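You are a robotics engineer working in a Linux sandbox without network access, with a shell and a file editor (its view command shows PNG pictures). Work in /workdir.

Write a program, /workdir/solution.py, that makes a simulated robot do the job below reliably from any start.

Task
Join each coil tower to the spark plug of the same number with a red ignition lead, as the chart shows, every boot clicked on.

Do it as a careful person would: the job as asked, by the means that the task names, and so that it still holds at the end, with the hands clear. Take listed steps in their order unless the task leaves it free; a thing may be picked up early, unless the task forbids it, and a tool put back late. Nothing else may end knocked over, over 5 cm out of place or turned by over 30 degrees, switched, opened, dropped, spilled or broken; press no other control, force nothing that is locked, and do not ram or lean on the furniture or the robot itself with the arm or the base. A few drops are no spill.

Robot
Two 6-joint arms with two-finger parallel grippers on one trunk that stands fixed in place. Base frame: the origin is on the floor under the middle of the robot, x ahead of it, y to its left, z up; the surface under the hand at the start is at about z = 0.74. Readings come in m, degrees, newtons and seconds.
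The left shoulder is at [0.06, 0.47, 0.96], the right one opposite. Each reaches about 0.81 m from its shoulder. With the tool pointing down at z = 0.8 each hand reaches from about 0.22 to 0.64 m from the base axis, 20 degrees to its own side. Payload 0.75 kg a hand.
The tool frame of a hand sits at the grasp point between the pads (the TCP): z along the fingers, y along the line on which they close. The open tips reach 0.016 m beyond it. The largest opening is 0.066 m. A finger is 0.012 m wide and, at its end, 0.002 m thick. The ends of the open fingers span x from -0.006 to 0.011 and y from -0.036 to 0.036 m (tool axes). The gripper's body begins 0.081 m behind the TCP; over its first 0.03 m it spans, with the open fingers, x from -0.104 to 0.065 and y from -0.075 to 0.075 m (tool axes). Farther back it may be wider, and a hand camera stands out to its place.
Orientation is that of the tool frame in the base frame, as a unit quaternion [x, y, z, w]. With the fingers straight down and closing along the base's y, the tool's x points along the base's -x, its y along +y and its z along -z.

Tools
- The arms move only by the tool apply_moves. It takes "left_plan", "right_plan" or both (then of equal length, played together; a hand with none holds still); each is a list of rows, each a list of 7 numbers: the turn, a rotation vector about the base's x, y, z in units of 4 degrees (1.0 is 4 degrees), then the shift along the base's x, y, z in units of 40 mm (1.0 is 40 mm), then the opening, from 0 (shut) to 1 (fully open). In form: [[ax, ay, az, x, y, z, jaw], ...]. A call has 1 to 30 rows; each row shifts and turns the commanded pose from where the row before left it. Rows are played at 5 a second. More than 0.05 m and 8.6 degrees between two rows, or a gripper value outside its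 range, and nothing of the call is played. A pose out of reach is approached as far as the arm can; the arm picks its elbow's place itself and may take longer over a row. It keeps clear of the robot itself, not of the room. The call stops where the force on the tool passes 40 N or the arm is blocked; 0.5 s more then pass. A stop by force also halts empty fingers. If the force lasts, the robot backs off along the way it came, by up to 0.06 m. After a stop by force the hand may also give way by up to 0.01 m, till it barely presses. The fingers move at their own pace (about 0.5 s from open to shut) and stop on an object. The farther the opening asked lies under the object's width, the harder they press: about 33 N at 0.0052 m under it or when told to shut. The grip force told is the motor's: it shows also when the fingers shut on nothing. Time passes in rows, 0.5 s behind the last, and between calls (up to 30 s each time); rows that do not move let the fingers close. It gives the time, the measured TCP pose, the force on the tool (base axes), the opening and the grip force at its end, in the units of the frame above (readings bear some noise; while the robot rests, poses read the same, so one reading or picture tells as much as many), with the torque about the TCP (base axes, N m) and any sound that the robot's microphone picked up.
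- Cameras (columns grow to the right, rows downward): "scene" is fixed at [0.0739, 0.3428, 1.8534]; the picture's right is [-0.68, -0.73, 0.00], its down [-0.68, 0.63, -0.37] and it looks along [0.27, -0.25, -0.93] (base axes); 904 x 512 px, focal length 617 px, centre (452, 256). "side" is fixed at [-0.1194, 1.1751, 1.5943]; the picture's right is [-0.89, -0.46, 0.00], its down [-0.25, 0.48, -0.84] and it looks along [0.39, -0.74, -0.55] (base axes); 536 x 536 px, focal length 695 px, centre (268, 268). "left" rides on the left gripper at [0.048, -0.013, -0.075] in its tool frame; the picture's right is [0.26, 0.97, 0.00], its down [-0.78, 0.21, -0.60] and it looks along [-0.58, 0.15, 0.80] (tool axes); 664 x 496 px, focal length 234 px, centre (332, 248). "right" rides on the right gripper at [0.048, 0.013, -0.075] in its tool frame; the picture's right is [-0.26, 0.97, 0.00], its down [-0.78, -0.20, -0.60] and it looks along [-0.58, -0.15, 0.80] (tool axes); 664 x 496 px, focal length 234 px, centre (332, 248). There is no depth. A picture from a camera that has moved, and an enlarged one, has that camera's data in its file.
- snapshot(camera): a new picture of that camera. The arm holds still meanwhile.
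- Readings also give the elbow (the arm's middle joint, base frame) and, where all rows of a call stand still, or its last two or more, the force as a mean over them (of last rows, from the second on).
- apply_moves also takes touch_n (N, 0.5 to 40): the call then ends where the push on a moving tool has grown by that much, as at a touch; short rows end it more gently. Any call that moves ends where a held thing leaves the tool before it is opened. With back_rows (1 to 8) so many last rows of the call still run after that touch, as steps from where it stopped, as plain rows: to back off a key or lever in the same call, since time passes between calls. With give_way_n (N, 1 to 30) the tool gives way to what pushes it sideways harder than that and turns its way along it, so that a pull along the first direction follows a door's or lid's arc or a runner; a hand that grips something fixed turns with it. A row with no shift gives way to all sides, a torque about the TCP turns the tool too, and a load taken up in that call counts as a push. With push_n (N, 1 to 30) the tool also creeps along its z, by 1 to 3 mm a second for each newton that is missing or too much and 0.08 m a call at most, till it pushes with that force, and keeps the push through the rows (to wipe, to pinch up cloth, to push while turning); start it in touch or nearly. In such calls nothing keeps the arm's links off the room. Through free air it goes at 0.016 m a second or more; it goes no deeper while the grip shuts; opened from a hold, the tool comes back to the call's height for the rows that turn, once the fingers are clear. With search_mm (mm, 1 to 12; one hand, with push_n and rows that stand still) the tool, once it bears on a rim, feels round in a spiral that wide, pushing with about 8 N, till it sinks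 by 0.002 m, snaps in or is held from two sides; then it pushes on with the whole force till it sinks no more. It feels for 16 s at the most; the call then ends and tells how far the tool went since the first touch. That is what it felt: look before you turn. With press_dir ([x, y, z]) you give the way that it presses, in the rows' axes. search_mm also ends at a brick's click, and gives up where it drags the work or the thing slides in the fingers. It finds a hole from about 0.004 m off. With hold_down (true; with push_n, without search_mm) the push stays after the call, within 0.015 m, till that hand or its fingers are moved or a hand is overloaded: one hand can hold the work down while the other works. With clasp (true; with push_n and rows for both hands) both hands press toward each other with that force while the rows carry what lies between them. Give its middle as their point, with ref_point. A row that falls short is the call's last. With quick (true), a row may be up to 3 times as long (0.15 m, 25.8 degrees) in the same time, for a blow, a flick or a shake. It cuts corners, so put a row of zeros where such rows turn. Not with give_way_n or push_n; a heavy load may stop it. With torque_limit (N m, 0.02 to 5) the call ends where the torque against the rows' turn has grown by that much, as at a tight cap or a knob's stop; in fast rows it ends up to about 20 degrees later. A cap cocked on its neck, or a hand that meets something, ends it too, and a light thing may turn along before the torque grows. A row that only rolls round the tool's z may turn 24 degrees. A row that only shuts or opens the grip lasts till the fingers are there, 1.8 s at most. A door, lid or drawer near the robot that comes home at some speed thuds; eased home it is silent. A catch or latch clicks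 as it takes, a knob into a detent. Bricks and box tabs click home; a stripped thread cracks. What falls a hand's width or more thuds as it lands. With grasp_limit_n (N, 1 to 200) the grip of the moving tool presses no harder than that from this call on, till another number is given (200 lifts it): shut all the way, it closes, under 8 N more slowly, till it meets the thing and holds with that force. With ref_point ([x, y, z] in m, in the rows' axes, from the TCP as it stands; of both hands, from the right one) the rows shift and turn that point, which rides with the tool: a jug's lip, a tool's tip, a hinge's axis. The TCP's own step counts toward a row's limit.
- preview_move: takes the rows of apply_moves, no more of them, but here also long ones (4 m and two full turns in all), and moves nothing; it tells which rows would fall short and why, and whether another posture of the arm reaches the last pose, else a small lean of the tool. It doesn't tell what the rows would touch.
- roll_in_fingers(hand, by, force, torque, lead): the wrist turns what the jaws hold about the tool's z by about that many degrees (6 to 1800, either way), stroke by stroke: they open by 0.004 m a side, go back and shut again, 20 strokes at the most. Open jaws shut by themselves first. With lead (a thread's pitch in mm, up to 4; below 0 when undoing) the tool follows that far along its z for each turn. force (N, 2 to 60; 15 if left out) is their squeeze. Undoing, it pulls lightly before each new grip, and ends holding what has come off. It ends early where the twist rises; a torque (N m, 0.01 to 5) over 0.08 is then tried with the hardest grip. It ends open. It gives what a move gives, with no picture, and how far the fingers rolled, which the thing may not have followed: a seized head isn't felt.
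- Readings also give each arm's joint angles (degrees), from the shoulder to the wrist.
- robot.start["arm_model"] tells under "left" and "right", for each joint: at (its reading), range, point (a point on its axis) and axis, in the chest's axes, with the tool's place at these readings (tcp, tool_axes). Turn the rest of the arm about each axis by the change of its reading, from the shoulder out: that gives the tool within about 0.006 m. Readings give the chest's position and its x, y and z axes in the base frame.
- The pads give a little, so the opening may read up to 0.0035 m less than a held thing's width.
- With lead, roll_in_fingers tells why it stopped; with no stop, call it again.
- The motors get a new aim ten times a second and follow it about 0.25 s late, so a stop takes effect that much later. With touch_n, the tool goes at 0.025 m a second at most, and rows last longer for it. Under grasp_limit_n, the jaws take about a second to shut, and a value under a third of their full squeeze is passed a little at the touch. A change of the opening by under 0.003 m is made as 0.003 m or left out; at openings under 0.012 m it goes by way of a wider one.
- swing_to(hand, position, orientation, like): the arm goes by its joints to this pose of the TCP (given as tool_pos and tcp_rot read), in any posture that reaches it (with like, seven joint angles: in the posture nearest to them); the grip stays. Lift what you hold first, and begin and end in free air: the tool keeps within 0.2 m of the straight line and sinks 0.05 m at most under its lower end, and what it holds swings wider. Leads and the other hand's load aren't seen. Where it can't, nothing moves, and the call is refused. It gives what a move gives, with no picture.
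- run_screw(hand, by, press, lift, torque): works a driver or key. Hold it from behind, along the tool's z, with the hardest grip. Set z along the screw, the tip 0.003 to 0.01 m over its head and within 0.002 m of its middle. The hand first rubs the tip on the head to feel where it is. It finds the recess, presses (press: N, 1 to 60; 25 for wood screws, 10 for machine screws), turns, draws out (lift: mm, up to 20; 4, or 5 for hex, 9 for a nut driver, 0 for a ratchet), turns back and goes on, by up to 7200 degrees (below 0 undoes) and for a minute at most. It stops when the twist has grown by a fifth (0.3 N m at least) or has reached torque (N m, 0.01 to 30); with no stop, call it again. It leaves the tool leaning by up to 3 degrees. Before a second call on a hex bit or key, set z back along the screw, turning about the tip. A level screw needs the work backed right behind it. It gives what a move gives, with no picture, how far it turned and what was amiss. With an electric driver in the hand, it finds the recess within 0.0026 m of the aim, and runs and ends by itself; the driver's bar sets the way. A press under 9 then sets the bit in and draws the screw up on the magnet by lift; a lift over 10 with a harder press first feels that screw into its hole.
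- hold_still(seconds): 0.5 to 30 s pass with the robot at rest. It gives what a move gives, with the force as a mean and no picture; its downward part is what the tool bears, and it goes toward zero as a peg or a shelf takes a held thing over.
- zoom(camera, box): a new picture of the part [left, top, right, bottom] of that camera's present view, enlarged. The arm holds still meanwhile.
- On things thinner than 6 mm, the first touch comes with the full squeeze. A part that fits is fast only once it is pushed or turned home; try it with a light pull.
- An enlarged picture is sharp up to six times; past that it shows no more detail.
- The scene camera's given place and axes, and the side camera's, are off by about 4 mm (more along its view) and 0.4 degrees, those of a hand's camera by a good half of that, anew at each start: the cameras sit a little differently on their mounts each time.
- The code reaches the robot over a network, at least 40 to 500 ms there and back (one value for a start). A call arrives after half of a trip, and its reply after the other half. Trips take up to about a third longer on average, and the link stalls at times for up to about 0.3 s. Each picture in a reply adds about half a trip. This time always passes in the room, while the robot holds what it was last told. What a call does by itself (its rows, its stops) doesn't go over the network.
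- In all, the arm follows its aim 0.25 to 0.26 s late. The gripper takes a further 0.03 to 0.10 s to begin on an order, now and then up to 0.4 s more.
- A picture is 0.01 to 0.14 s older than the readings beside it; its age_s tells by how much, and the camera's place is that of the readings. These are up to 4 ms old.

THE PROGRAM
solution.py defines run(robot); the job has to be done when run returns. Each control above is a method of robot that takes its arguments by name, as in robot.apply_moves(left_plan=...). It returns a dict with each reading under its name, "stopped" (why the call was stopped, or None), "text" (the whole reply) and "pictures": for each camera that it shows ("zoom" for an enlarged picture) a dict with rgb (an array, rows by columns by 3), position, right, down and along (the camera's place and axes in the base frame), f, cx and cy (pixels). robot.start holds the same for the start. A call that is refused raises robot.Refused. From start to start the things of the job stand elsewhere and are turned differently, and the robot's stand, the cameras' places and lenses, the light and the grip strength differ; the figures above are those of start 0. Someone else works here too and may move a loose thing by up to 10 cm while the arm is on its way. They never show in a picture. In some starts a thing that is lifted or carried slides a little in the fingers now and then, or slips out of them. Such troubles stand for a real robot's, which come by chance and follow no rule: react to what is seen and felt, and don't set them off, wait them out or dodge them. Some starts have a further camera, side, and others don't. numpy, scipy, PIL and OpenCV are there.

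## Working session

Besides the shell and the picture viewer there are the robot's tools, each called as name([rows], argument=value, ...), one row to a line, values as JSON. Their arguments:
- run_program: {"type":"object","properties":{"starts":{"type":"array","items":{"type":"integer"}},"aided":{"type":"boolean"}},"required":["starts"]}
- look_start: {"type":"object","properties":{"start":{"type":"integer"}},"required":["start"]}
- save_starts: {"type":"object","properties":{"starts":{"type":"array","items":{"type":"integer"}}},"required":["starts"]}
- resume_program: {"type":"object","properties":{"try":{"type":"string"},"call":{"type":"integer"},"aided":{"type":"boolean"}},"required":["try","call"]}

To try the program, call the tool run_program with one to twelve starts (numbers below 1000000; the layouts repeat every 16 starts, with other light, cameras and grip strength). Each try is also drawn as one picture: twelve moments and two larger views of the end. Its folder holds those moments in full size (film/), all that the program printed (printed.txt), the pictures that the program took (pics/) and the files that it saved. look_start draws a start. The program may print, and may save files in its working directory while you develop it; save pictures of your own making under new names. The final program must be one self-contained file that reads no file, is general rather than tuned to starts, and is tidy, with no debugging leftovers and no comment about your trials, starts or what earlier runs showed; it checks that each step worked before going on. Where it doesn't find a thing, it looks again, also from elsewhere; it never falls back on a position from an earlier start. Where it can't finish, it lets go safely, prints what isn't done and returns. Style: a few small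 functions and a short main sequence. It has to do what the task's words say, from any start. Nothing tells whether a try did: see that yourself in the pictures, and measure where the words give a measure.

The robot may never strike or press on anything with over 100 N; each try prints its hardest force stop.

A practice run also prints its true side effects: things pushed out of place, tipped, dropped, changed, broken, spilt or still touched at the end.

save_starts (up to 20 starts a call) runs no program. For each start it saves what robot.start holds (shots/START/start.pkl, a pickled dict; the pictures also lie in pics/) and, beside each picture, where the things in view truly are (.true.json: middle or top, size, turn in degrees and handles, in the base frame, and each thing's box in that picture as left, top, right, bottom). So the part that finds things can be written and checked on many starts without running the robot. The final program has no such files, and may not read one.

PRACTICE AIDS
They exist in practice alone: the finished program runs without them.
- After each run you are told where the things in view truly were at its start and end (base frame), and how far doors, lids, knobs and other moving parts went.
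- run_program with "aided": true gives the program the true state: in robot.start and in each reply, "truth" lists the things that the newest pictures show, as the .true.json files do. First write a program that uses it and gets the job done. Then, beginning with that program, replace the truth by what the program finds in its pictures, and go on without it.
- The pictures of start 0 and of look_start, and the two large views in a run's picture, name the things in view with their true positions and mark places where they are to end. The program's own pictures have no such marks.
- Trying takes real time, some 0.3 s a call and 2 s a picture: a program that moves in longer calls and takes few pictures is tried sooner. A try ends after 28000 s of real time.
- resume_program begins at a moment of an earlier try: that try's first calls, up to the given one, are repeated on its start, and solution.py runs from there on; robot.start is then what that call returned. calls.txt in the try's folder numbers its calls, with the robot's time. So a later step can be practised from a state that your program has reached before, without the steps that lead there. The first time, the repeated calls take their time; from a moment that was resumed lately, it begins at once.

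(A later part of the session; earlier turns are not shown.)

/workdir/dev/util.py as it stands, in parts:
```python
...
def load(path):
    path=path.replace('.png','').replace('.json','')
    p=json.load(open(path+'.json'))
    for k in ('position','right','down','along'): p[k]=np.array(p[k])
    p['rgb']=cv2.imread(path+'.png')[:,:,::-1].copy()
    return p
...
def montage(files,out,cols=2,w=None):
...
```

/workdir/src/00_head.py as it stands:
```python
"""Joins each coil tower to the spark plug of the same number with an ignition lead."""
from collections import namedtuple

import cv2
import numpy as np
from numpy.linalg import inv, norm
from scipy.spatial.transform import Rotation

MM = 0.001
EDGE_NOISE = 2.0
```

```bash
cd /workdir; cat dev/mdl.py; cat dev/base.py; cat dev/util.py; cat dev/e4.py
```

```text
import sys; sys.path.insert(0,'/workdir/dev')
exec(open('/workdir/src/00_head.py').read()+open('/workdir/src/10_vision.py').read())
import util,pickle,glob
np.set_printoptions(precision=2,suppress=True,linewidth=200)
GLYPHS={1:[(-1.6,9.8),(-6.3,6.8),(-6.3,3.6),(-1.6,6.4),(-1.6,-6.7),(-6.4,-6.7),(-6.4,-9.7),(7,-9.7),(7,-6.7),(2.4,-6.7),(2.4,9.8)],
2:[(-3.9,9),(-5.8,7.2),(-6.8,4.1),(-3.1,3.9),(-2.3,5.8),(-.2,6.7),(1.8,5.9),(2.3,4.2),(1.4,2),(-4,-2.8),(-6,-5.3),(-7.1,-7.3),(-7.1,-9.8),(6.3,-9.8),(6.3,-6.7),(-2.5,-6.7),(-1.1,-4.8),(4,-.5),(5.6,1.7),(6.2,4.5),(5.4,7.4),(3.7,8.9),(-.3,9.9)],
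3:[(-.3,9.9),(-3.7,9.2),(-6,7.4),(-6.9,4.5),(-3.2,4.2),(-2.3,6.2),(-.3,6.8),(1.6,5.9),(2.2,4.2),(1.3,2.3),(-2.4,1.8),(-2.4,-1.3),(.4,-1.5),(2,-2.3),(2.6,-4),(1.6,-6),(-.6,-6.6),(-2.6,-5.8),(-3.5,-3.7),(-7.4,-4.1),(-6.4,-7.1),(-4.3,-8.9),(-.5,-9.8),(3.6,-9),(5.8,-6.9),(6.5,-3.9),(5.5,-1.3),(2.5,.2),(5.2,2),(6.1,4.7),(5.4,7.4),(3.4,9.2)],
4:[(.9,9.9),(-7.6,-2.7),(-7.6,-5.7),(1.2,-5.7),(1.2,-9.8),(5,-9.8),(5,-5.7),(7.6,-5.7),(7.6,-2.7),(5,-2.7),(5,9.9)]}
def box(x,y,z,r=0):
    c=np.array([(a,b,c) for a in x for b in y for c in z],float)
    if r==0: return c*MM
    inward=np.sign(c.mean(0)-c); d=unit(np.array([(a,b,c) for a in range(3) for b in range(3) for c in range(3)][1:],float))
    return ((c+inward*r)[:,None]-inward[:,None]*d*r).reshape(-1,3)*MM
def lathe(profile,y=0,z=0,n=32):
    a=np.arange(n)*2*np.pi/n
    return np.concatenate([np.c_[np.full(n,x),y+r*np.cos(a),z+r*np.sin(a)] for x,r in profile])*MM
RIG=dict(bx0=24,bx1=110,by=204,bz0=-50,bz1=-44,rx0=83,rx1=89,ry=203,rz=72,cx=26.6,cy0=23,cy1=187,cz=46,cr=5,px=50.5,py0=-191,py1=-10,pz=46,pr=2,
 lx0=39,lx1=74,ly0=50,ly1=159,lz=51,ty=165,tp=40,qy=-35,qp=45,qz=0,gz=29.5,hz=29.3,gs=1,hs=1,gy=0,hy=0,
 t1=1,tr0=2,tr1=3,t2=4.5,tr2=4.2,t3=8,tr3=6.2,t4=21,q0=-2,q1=4,qr1=3.8,q2=7,qr2=5.5,q3=33,sy=82,sz0=52,sz1=67.5)
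def rig(p,order=(4,1,3,2)):
    g=type('P',(),p);ys=np.linspace(-1,1,9);parts=[]
    parts+=[Part(box((g.bx0,g.bx1),(a*g.by,b*g.by),(g.bz0,g.bz1)),BLACK,'base') for a,b in zip(ys,ys[1:])]
    parts+=[Part(box((g.rx0,g.rx1),(a*g.ry,b*g.ry),(g.bz1,g.rz)),RED,'red') for a,b in zip(ys,ys[1:])]
    parts+=[Part(box((g.rx0,g.rx0),(-g.sy,g.sy),(g.sz0,g.sz1)),BRIGHT,'label')]
    parts+=[Part(box((g.px,g.rx0),(g.py0,g.py1),(g.bz1,g.pz),g.pr),NEUTRAL,'head'),Part(box((g.cx,g.rx0),(g.cy0,g.cy1),(g.bz1,g.cz),g.cr),BLACK,'coil'),
       Part(box((g.lx0,g.lx1),(g.ly0,g.ly1),(g.cz,g.lz)),None,'lid')]
    for i in range(4):
        y=g.ty-g.tp*i;G=np.array(GLYPHS[order[i]])*g.gs
        parts+=[Part(np.c_[np.full(len(G),g.cx),y+g.gy-G[:,0],g.gz+G[:,1]]*MM,BRIGHT,f'D{i}',True)]
        parts+=[Part(lathe([(g.t2,g.tr2),(g.t3,g.tr3),(g.t4,g.tr3)],y),BRIGHT,f'T{i}'),Part(lathe([(0,g.tr0),(g.t1,g.tr1),(g.t2,g.tr1)],y),BRASS,f't{i}')]
        y=g.qy-g.qp*i;G=np.array(GLYPHS[i+1])*g.hs
        parts+=[Part(np.c_[np.full(len(G),g.px),y+g.hy-G[:,0],g.hz+G[:,1]]*MM,DARK,f'E{i}',True)]
        parts+=[Part(lathe([(g.q1,g.qr1),(g.q2,g.qr2),(g.q3,g.qr2)],y,g.qz),BRIGHT,f'P{i}'),Part(lathe([(g.q0,3.2),(g.q1,3.2)],y,g.qz),None,f'p{i}')]
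    return parts
FIN=dict(x0=-1.9,x1=7.9,z0=15.2,t=2.2,nx=18.9,ny=5.7,nz=-38.5,no=24.9,fx=-25.2,fy=6.1,fz=-53.3,kx=18.1,kz=-50.6,kr=8.9,ky=7.1,ko=26.2,cx0=-22,cx1=19.5)
def fingers(p,w):
    g=type('P',(),p);parts=[];a=np.arange(20)*np.pi/10
    blade=np.array([(g.x0,0,g.z0),(g.x1,0,g.z0),(g.x0,g.t,g.z0),(g.x1,g.t,g.z0),(g.nx,g.ny,g.nz),(g.nx,g.no,g.nz),(g.fx,g.fy,g.fz),(g.fx,g.ko,g.fz)])
    kn=np.concatenate([np.c_[g.kx+g.kr*np.cos(a),np.full(20,y),g.kz+g.kr*np.sin(a)] for y in (g.ky,g.ko)])
    for s in(-1,1):
        for P,c in((blade,BLACK),(kn,BLACK),(box((g.cx0,g.cx1),(6,g.ko),(-72,-55))/MM,None)):
            parts.append(Part((P*MM+[0,w/2,0])*[1,s,1],c,f'f{s}'))
    return parts
GREY=dict(r0=9.7,x1=.8,r1=10.1,x2=3,x3=4,r=9.5,x4=29,x5=30.5,x6=32,r6=10.1,x7=40,r7=5,r8=4.6,x8=44)
BLK=dict(r0=9.2,x1=.8,r1=9.6,x2=3,x3=4,r=9.0,x4=45,x5=46.5,x6=48,r6=9.6,x7=56,r7=5,r8=4.6,x8=60)
def boot(p):
    g=type('P',(),p)
    return [Part(lathe([(-x,r) for x,r in pr]),NEUTRAL,'boot') for pr in([(0,g.r0),(g.x1,g.r1),(g.x2,g.r1),(g.x3,g.r)],[(g.x3,g.r),(g.x4,g.r)],[(g.x4,g.r),(g.x5,g.r6),(g.x6,g.r6),(g.x7,g.r7)],[(g.x7,g.r7),(g.x8,g.r8)])]
def with_slopes(make,p,keys):
    base=make(p);D=[make(dict(p,**{k:p[k]+1e-3})) for k in keys]
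    return [b._replace(points=np.hstack([b.points]+[(d[i].points-b.points)/1e-3 for d in D])) for i,b in enumerate(base)]
def bundle(makes,p,keys,views,poses,ids,sig,psig,rounds=(5,4,3,3,3,3),fixed=()):
    p=dict(p);p0=dict(p);poses=list(poses);priors=list(poses);n=len(keys);N=n+6*len(poses)
    for reach in rounds:
        H=np.zeros((N,N));b=np.zeros(N);ws=[]
        for make,(pic,hid),i in zip(makes,views,ids):
            e=outline(with_slopes(make,p,keys),poses[i],pic,hid);t,w=match(e,poses[i],pic,pic.blurred(.8),reach);J,m=misfit(poses[i],pic,e,t)
            A=np.zeros((len(m),N));A[:,:n]=(e.points[:,3:].reshape(len(m),n,3)*J[:,None,:3]).sum(2);A[:,n+6*i:n+6*i+6]=J
            w=w/(1+(m/(reach*.5))**2)**2;ws.append(w.mean());H+=A.T*w@A;b+=A.T@(w*m)
        for j,k in enumerate(keys): s=psig.get(k,psig['*']);H[j,j]+=1/s**2;b[j]+=(p0[k]-p[k])/s**2
        F=1/np.r_[sig[:3],np.radians(sig[3:])]**2
        for i in range(len(poses)):
            k=slice(n+6*i,n+6*i+6);d=inv(poses[i])@priors[i];G=F*(1e6 if i in fixed else 1);H[k,k]+=np.diag(G);b[k]+=G*np.r_[d[:3,3],turn_of(d[:3,:3])]
        C=inv(H);x=C@b
        for j,k in enumerate(keys): p[k]+=x[j]
        poses=[T@frame(x[n+6*i:n+6*i+3],turn(x[n+6*i+3:n+6*i+6])) for i,T in enumerate(poses)]
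    print('share',np.array(ws));print(', '.join(f'{k}={p[k]:.2f}({np.sqrt(C[j,j]):.2f})' for j,k in enumerate(keys)))
    return p,poses
def draw(parts,T,pic,hid=None,im=None,gamma=.7):
    if im is None: im=np.ascontiguousarray((255*(pic.rgb/255)**gamma).astype(np.uint8)[:,:,::-1])
    e=outline(parts,T,pic,hid)
    if len(e.points):
        t,w=match(e,T,pic,pic.blurred(.8),3);J,m=misfit(T,pic,e,t)
        for q,a,b in zip(pic.pixels(place(T,e.points[:,:3])),w,m): cv2.circle(im,tuple(np.round(q).astype(int)),1,(0,255,255) if a>.3 and abs(b)<1.2 else (255,0,255),-1)
    return im
def pic(f): return Picture(util.load(f))
MOUNT={s:frame([.0468,-s*.0124,-.0754],Rotation.from_matrix(np.array([[s*.2568,.9665,0],[-.7758,s*.2066,-.5961],[-.5764,s*.1524,.8028]]).T).as_matrix()) for s in(1,-1)}

TOOL0={(0,1):pickle.load(open('/workdir/dev/fin.pkl','rb'))[1][0]@frame([.0002,.0001,-.00075]),(0,-1):pickle.load(open('/workdir/dev/fin.pkl','rb'))[1][1]@frame([.0002,.0001,-.00075])}
def fmask(p,s,w,m=None): return cover(fingers(FIN,w),p.pose@inv(MOUNT[s])@TOOL0[0,s],p,m or int(p.f/100)+1)
import numpy as np, cv2, time, pickle
from scipy.spatial.transform import Rotation as Rot
np.set_printoptions(precision=4,suppress=True,linewidth=200)
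DOWN=np.diag([-1.,1,-1])
def tool_rot(yaw,pitch,roll=0):
    return Rot.from_euler('ZXY',[yaw,roll,-pitch],degrees=True).as_matrix()@DOWN
HALF=np.radians([0.29,0.65,0.59,0.27,0.22,0.35])
MODEL=pickle.load(open('/workdir/shots/0/start.pkl','rb'))['arm_model']
class Hand:
    def __init__(s,robot,name,state):
        s.robot,s.name,s.state=robot,name,state; s.jaw=1.0
        s.K=Kin(MODEL[name] if MODEL else robot.start['arm_model'][name],np.array(robot.start['chest position'])); s.side=np.zeros(6)
    @property
    def q(s): return s.K.ik(s.pos,s.rot,np.radians(s.get('joint angles')[Kin.J]))[0]
    def servo(s,pos,R,tol=0.0008,n=8,verbose=False,**kw):
        for i in range(n):
            err=np.array(pos)-s.pos; ang=np.degrees(np.linalg.norm(Rot.from_matrix(R@s.rot.T).as_rotvec()))
            if verbose: print('  servo',i,np.round(err*1000,1),round(ang,2),np.round(s.side,1))
            if np.linalg.norm(err)<tol and ang<0.8: return i
            qa=s.q; qt,e=s.K.ik(np.array(pos),R,qa); want=qt-qa
            goal=np.where(np.abs(want)>np.radians([0.04,0.04,0.05,0.15,0.1,0.3]),np.sign(want),0.5*s.side)
            dq=np.where(np.abs(goal)==1,want,0)+HALF*(goal-s.side)
            x,Q,_=s.K.fk(qa+dq); x0,Q0,_=s.K.fk(qa)
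            s.shift(x-x0,Rot.from_matrix(Q@Q0.T).as_rotvec(),**kw)
            mv=s.q-qa
            s.side=np.where(np.abs(mv)>np.radians([0.06,0.06,0.06,0.2,0.12,0.2]),np.sign(mv),np.clip(s.side+dq/HALF,-0.7,0.7))
        return n
    def get(s,k): return np.array(s.state['r'][s.name+'_'+k])
    @property
    def pos(s): return s.get('tool_pos')
    @property
    def rot(s): return Rot.from_quat(s.get('tcp_rot')).as_matrix()
    def rows(s,rows,**kw):
        r=s.robot.apply_moves(**{s.name+'_plan':[[float(x) for x in w] for w in rows]},**kw); s.state['r']=r
        if r['stopped']: print('STOP',r['stopped'])
        return r
    def shift(s,d,w=(0,0,0),step=0.03,turn=6,n=None,**kw):
        d=np.array(d,float);w=np.array(w,float)
        n=n or int(max(1,np.ceil(np.linalg.norm(d)/step),np.ceil(np.degrees(np.linalg.norm(w))/turn)))
        return s.rows([[*(np.degrees(w)/4/n),*(d/0.04/n),s.jaw]]*n,**kw)
    def go(s,pos,R=None,**kw):
        w=(0,0,0) if R is None else Rot.from_matrix(R@s.rot.T).as_rotvec()
        return s.shift(np.array(pos)-s.pos,w,**kw)
    def grip(s,jaw,**kw):
        s.jaw=jaw; return s.rows([[0,0,0,0,0,0,jaw]],**kw)
    def show(s,tag=''):
        e=Rot.from_matrix(s.rot@DOWN).as_euler('ZXY',degrees=True)
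        print(tag,s.name,'t',s.state['r']['time_s'],'p',s.pos,'ypr',np.round([e[0],-e[2],e[1]],2),'F',s.get('force'),'w',s.get('gripper_width'),s.get('grasp_force'),'q',s.get('joint angles'))
def proj(p,X):
    d=np.asarray(X,float)-p['position'];z=d@p['along']
    return np.stack([p['cx']+p['f']*(d@p['right'])/z,p['cy']+p['f']*(d@p['down'])/z],-1)
def zoom_at(robot,cam,p,X,k):
    u,v=proj(p,X);h,w=p['rgb'].shape[:2];u=np.clip(u,w/k/2,w-w/k/2);v=np.clip(v,h/k/2,h-h/k/2)
    return robot.zoom(camera=cam,box=[int(u-w/k/2),int(v-h/k/2),int(u+w/k/2),int(v+h/k/2)])
def boots(r):
    return [(t['name'][:4],t['centre'],t['yaw'],t['tilt']) for t in r.get('truth',[]) if 'boot' in t['name']]
class Kin:
    J=[0,1,3,4,5,6]
    def __init__(s,m,chest):
        s.at=np.radians(np.array(m['at'])[s.J]); s.pt=np.array(m['point'])[s.J]+chest
        a=np.array(m['axis'])[s.J]; s.ax=a/np.linalg.norm(a,axis=1)[:,None]
        s.tcp=np.array(m['tcp'])+chest; s.R=Rot.from_matrix(np.array(m['tool_axes']).T).as_matrix()
        s.lim=np.radians(np.array(m['range'])[s.J])
    def fk(s,q):
        R=np.eye(3);t=np.zeros(3);A=[];P=[]
        for a,p,d in zip(s.ax,s.pt,q-s.at):
            A.append(R@a);P.append(R@p+t)
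            Q=cv2.Rodrigues(a*d)[0]; t=t+R@(p-Q@p); R=R@Q
        x=R@s.tcp+t;A=np.array(A)
        return x,R@s.R,np.vstack([np.cross(A,x-np.array(P)).T,A.T])
    def ik(s,x,R,q):
        q=np.array(q,float)
        for i in range(40):
            y,Q,J=s.fk(q); e=np.r_[x-y,0.2*cv2.Rodrigues(R@Q.T)[0].ravel()]
            if np.abs(e).max()<1e-6: break
            J[3:]*=0.2
            d=np.linalg.solve(J.T@J+1e-6*np.eye(6),J.T@e); q+=d*min(1,0.4/np.abs(d).max())
        return q,np.linalg.norm(e)
import numpy as np, json, cv2, pickle, glob
def load(path):
    path=path.replace('.png','').replace('.json','')
    p=json.load(open(path+'.json'))
    for k in ('position','right','down','along'): p[k]=np.array(p[k])
    p['rgb']=cv2.imread(path+'.png')[:,:,::-1].copy()
    return p
def ray(p,u,v):
    d=p['along']+p['right']*(u-p['cx'])/p['f']+p['down']*(v-p['cy'])/p['f']
    return d/np.linalg.norm(d)
def tri(obs):
    A=np.zeros((3,3));b=np.zeros(3)
    for p,u,v in obs:
        d=ray(p,u,v);M=np.eye(3)-np.outer(d,d);A+=M;b+=M@p['position']
    return np.linalg.solve(A,b)
def onz(p,u,v,z):
    d=ray(p,u,v);return p['position']+d*(z-p['position'][2])/d[2]
def proj(p,X):
    d=np.asarray(X,float)-p['position'];z=d@p['along']
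    return np.stack([p['cx']+p['f']*(d@p['right'])/z,p['cy']+p['f']*(d@p['down'])/z],-1)
def montage(files,out,cols=2,w=None):
    ims=[cv2.imread(f) if isinstance(f,str) else f for f in files]
    h0,w0=ims[0].shape[:2]
    w=w or w0; h=int(h0*w/w0)
    o=[]
    for f,i in zip(files,ims):
        s=min(w/i.shape[1],h/i.shape[0]); j=cv2.resize(i,None,fx=s,fy=s,interpolation=cv2.INTER_AREA)[:h,:w]
        c=np.zeros((h,w,3),np.uint8); c[:j.shape[0],:j.shape[1]]=j
        if isinstance(f,str): cv2.putText(c,f.split('/')[-1][:-4],(3,14),0,0.5,(0,255,255),1)
        o.append(c)
    while len(o)%cols: o.append(np.zeros_like(o[0]))
    cv2.imwrite(out,np.vstack([np.hstack(o[i:i+cols]) for i in range(0,len(o),cols)]))
def run(robot):
    st={'r':robot.start}; L=Hand(robot,'left',st); R=Hand(robot,'right',st)
    R.go([0.28,-0.4,1.0])
    def shot(H,X,k,tag):
        r=robot.snapshot(camera=H.name) if H.name not in st else None
        if r: p=r['pictures'][H.name]; st[H.name]=[H.rot.T@(p['position']-H.pos)]+[H.rot.T@p[a] for a in('right','down','along')]; st['p']=p
        c=st[H.name]; p=dict(st['p'],position=H.pos+H.rot@c[0],right=H.rot@c[1],down=H.rot@c[2],along=H.rot@c[3])
        zoom_at(robot,H.name,p,X,k); print(tag,H.pos)
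    L.go([0.3,0.4,1.0],tool_rot(0,15))
    R.go([0.44,-0.07,0.9],tool_rot(0,15))
    for x,ypr,X,k in [([0.47,-0.07,0.83],(0,15),[0.53,-0.07,0.80],3),([0.47,-0.02,0.82],(10,20),[0.53,-0.02,0.80],3),([0.50,-0.11,0.87],(50,0),[0.52,-0.095,0.79],4)]:
        R.go(x,tool_rot(*ypr)); R.go(x,tool_rot(*ypr)); shot(R,X,k,'rig')
    R.go([0.3,-0.4,1.0],tool_rot(0,15))
    L.go([0.44,0.19,0.86],tool_rot(0,20))
    rng=np.random.default_rng(1)
    for i in range(24):
        x=np.array([0.46,0.19,0.815])+rng.uniform(-1,1,3)*[0.015,0.012,0.008]
        L.go(x,tool_rot(0,20)); robot.zoom(camera='left',box=[200,150,465,348])
```

View /workdir/start0/pics/000_scene.png

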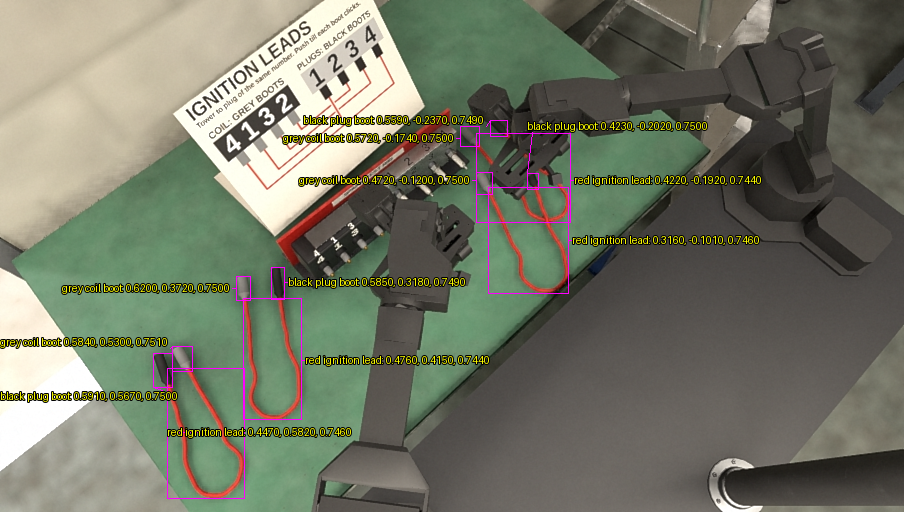

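```bash
cd /workdir; python3 -c "
import sys; sys.path.insert(0,'dev')
import util,pickle
util.montage([f'shots/{i}/pics/000_scene.png' for i in range(8)],'pics/a.png',2,900)
util.montage([f'shots/{i}/pics/000_scene.png' for i in range(8,16)],'pics/b.png',2,900)
print(pickle.load(open('dev/rigp.pkl','rb')))
for i in range(16):
    s=pickle.load(open(f'shots/{i}/start.pkl','rb'))
    print(i,list(s['pictures']),s['pictures']['scene']['position'],s['pictures']['scene']['f'],s['pictures']['scene']['rgb'].shape,s['chest position'],s['left_tool_pos'],s['right_tool_pos'])
print(s.keys())
print(s['text'])
"; ls shots/0/pics; cat shots/0/pics/000_scene.true.json
```

```text
{'bx0': np.float64(24.507773061645047), 'bx1': np.float64(110.01627137186952), 'by': np.float64(204.35577646442525), 'bz0': np.float64(-49.78215985599701), 'bz1': np.float64(-41.37092880002419), 'rx0': np.float64(83.9882468896719), 'rx1': np.float64(90.17825027037733), 'ry': np.float64(204.42302580534997), 'rz': np.float64(71.37571560312408), 'cx': np.float64(27.930466259822452), 'cy0': np.float64(20.17568345363541), 'cy1': np.float64(189.5547252666171), 'cz': np.float64(45.9077912634284), 'cr': np.float64(5.981338670415273), 'px': np.float64(51.800179510593054), 'py0': np.float64(-194.577583263752), 'py1': np.float64(-9.928442771463585), 'pz': np.float64(45.97806513068416), 'pr': np.float64(3.2648422218730793), 'lx0': 39, 'lx1': 74, 'ly0': 50, 'ly1': 159, 'lz': 51, 'ty': 165, 'tp': 40, 'qy': np.float64(-34.886109650440034), 'qp': np.float64(44.952281901083715), 'qz': np.float64(0.054354302813828914), 'gz': np.float64(29.773827534423), 'hz': np.float64(29.760620194176166), 'gs': np.float64(1.0061521472689812), 'hs': np.float64(0.9840894338185119), 'gy': np.float64(-0.15917098515484113), 'hy': np.float64(-0.16368869810358277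), 't1': 0.5, 'tr0': 2.6, 'tr1': np.float64(3.0404445981222525), 't2': np.float64(4.373478658290368), 'tr2': np.float64(4.6836327835646925), 't3': np.float64(7.271456572249062), 'tr3': np.float64(6.214477943557302), 't4': np.float64(20.67991246251215), 'q0': -2, 'q1': np.float64(4.192312608309385), 'qr1': np.float64(3.2800066555351877), 'q2': np.float64(9.699365114347632), 'qr2': np.float64(5.172849462931676), 'q3': np.float64(36.19780675276854), 'sy': np.float64(85.05000356927988), 'sz0': np.float64(53.19163620605143), 'sz1': np.float64(69.37276037378486)}
0 ['scene', 'right', 'left', 'side'] [0.0739 0.3428 1.8534] 617.3 (512, 904, 3) [0.0, 0.0002, 0.96] [0.3096, 0.173, 1.0538] [0.3437, -0.0739, 1.0018]
1 ['scene', 'right', 'left', 'side'] [ 0.1015 -0.0749  2.2201] 703.4 (512, 904, 3) [-0.0001, -0.0, 0.9601] [0.286, 0.0444, 1.0533] [0.3802, -0.2831, 1.0266]
2 ['scene', 'right', 'left', 'side'] [ 0.2122 -0.0063  1.9072] 516.0 (512, 904, 3) [0.0, 0.0002, 0.96] [0.2974, 0.1923, 1.0824] [0.2841, -0.0473, 1.0723]
3 ['scene', 'right', 'left', 'side'] [0.1754 0.2702 1.8533] 467.9 (512, 904, 3) [0.0, -0.0002, 0.9599] [0.2749, 0.0912, 1.0661] [0.3274, -0.1325, 1.0033]
4 ['scene', 'right', 'left', 'side'] [ 0.4834 -0.1307  1.9207] 500.3 (512, 904, 3) [0.0, -0.0001, 0.9599] [0.3227, 0.1438, 1.024] [0.3367, -0.1032, 1.0021]
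5 ['scene', 'right', 'left', 'side'] [ 0.1256 -0.0045  1.9179] 596.7 (512, 904, 3) [-0.0002, -0.0, 0.96] [0.2705, 0.1052, 1.0638] [0.3587, -0.2151, 1.0577]
6 ['scene', 'right', 'left', 'side'] [0.4708 0.0309 1.8993] 569.1 (512, 904, 3) [-0.0001, -0.0001, 0.9599] [0.3259, 0.1366, 1.0029] [0.2989, -0.1899, 1.1166]
7 ['scene', 'right', 'left', 'side'] [0.1171 0.2838 2.1899] 703.4 (512, 904, 3) [-0.0001, -0.0001, 0.9601] [0.273, 0.0964, 1.0588] [0.3002, -0.1875, 1.1177]
8 ['scene', 'right', 'left', 'side'] [ 0.165  -0.1393  1.8917] 556.3 (512, 904, 3) [-0.0, 0.0001, 0.96] [0.3244, 0.1409, 1.0035] [0.2632, -0.1207, 1.093]
9 ['scene', 'right', 'left', 'side'] [ 0.218  -0.2189  1.8913] 524.4 (512, 904, 3) [0.0, 0.0001, 0.9601] [0.2705, 0.104, 1.07] [0.3041, -0.1803, 1.1022]
10 ['scene', 'right', 'left', 'side'] [ 0.2735 -0.2864  1.8438] 504.1 (512, 904, 3) [-0.0, 0.0001, 0.9599] [0.3322, 0.1192, 1.0023] [0.3256, -0.1348, 1.0035]
11 ['scene', 'right', 'left', 'side'] [0.197  0.3098 1.8337] 529.9 (512, 904, 3) [0.0, -0.0001, 0.9601] [0.3422, 0.0855, 1.0306] [0.2637, -0.1196, 1.0744]
12 ['scene', 'right', 'left', 'side'] [0.5116 0.1392 1.9005] 505.0 (512, 904, 3) [-0.0001, 0.0, 0.9601] [0.3096, 0.1717, 1.0927] [0.329, -0.1276, 1.0029]
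13 ['scene', 'right', 'left', 'side'] [ 0.2636 -0.2321  1.9745] 541.6 (512, 904, 3) [0.0, 0.0, 0.96] [0.4192, 0.7613, 0.9965] [0.3206, -0.1486, 1.0307]
14 ['scene', 'right', 'left', 'side'] [ 0.2714 -0.2961  1.8405] 521.4 (512, 904, 3) [0.0001, 0.0002, 0.9601] [0.3049, 0.18, 1.094] [0.2618, -0.1233, 1.0803]
15 ['scene', 'right', 'left', 'side'] [-0.0838 -0.0639  2.1487] 703.4 (512, 904, 3) [-0.0001, -0.0002, 0.9598] [0.3326, 0.1205, 1.0024] [0.3588, -0.2135, 1.0292]
dict_keys(['stopped', 'text', 'time_s', 'left_tool_pos', 'left_tcp_rot', 'left_force', 'left_moment', 'left_gripper_width', 'left_grasp_force', 'left_joint angles', 'left_elbow', 'right_tool_pos', 'right_tcp_rot', 'right_force', 'right_moment', 'right_gripper_width', 'right_grasp_force', 'right_joint angles', 'right_elbow', 'chest position', 'chest axes', 'pictures', 'arm_model'])
time_s: 0.0
left_tool_pos: [0.3326, 0.1205, 1.0024]
left_tcp_rot: [0.001, 1.0, 0.01, -0.008]
left_force: [-0.5, 0.1, -0.2]
left_moment: [-0.05, 0.0, -0.02]
left_gripper_width: 0.066
left_grasp_force: 0.0
left_joint angles: [52.0, 17.9, 0.0, 76.8, 0.0, 86.6, 51.9]
left_elbow: [0.1522, 0.3529, 1.227]
right_tool_pos: [0.3588, -0.2135, 1.0292]
right_tcp_rot: [-0.003, 1.0, -0.007, -0.008]
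right_force: [0.4, 0.0, -0.2]
right_moment: [-0.01, 0.02, -0.03]
right_gripper_width: 0.066
right_grasp_force: 0.1
right_joint angles: [40.7, 7.7, 0.0, 86.3, 0.0, 87.3, 40.3]
right_elbow: [0.1349, -0.4059, 1.249]
chest position: [-0.0001, -0.0002, 0.9598]
chest axes: [[1.0, 0.0, 0.0], [0.0, 1.0, 0.0], [0.0, 0.0, 1.0]]
000_left.json
000_left.png
000_left.true.json
000_right.json
000_right.png
000_right.true.json
000_scene.json
000_scene.png
000_scene.true.json
000_side.json
000_side.png
000_side.true.json
{"time_s": 0.0, "things": [{"name": "red ignition lead", "centre": [0.447, 0.582, 0.746], "corners": [[0.564, 0.575, 0.748], [0.36, 0.627, 0.743], [0.351, 0.575, 0.743], [0.564, 0.533, 0.749]], "top_z": 0.749, "box": [167, 368, 244, 498]}, {"name": "grey coil boot", "centre": [0.584, 0.53, 0.751], "size": [0.019, 0.019, 0.044], "yaw": 82.0, "tilt": 96, "foot_top_z": [0.739, 0.763], "box": [172, 346, 192, 371]}, {"name": "black plug boot", "centre": [0.591, 0.567, 0.75], "size": [0.018, 0.018, 0.06], "yaw": 73.0, "tilt": 95, "foot_top_z": [0.739, 0.761], "box": [153, 353, 172, 387]}, {"name": "red ignition lead", "centre": [0.476, 0.415, 0.744], "corners": [[0.603, 0.381, 0.749], [0.411, 0.485, 0.743], [0.382, 0.434, 0.743], [0.56, 0.331, 0.749]], "top_z": 0.749, "box": [243, 298, 301, 419]}, {"name": "grey coil boot", "centre": [0.62, 0.372, 0.75], "size": [0.019, 0.019, 0.044], "yaw": -119.0, "tilt": 90, "foot_top_z": [0.74, 0.759], "box": [236, 276, 250, 300]}, {"name": "black plug boot", "centre": [0.585, 0.318, 0.749], "size": [0.018, 0.018, 0.06], "yaw": -119.0, "tilt": 90, "foot_top_z": [0.74, 0.758], "box": [271, 267, 284, 299]}, {"name": "red ignition lead", "centre": [0.316, -0.101, 0.746], "corners": [[0.453, -0.113, 0.749], [0.249, -0.035, 0.744], [0.222, -0.094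, 0.744], [0.398, -0.189, 0.752]], "top_z": 0.752, "box": [488, 187, 568, 293]}, {"name": "grey coil boot", "centre": [0.472, -0.12, 0.75], "size": [0.019, 0.019, 0.044], "yaw": -109.0, "tilt": 90, "foot_top_z": [0.74, 0.759], "box": [476, 172, 492, 194]}, {"name": "black plug boot", "centre": [0.423, -0.202, 0.75], "size": [0.018, 0.018, 0.06], "yaw": -118.0, "tilt": 87, "foot_top_z": [0.74, 0.761], "box": [527, 173, 538, 189]}, {"name": "red ignition lead", "centre": [0.422, -0.192, 0.744], "corners": [[0.552, -0.172, 0.749], [0.335, -0.153, 0.743], [0.327, -0.212, 0.743], [0.531, -0.235, 0.749]], "top_z": 0.749, "box": [476, 133, 570, 222]}, {"name": "grey coil boot", "centre": [0.572, -0.174, 0.75], "size": [0.019, 0.019, 0.044], "yaw": -96.0, "tilt": 90, "foot_top_z": [0.74, 0.759], "box": [460, 126, 479, 146]}, {"name": "black plug boot", "centre": [0.559, -0.237, 0.749], "size": [0.018, 0.018, 0.06], "yaw": -94.0, "tilt": 90, "foot_top_z": [0.74, 0.758], "box": [490, 120, 507, 136]}]}
```

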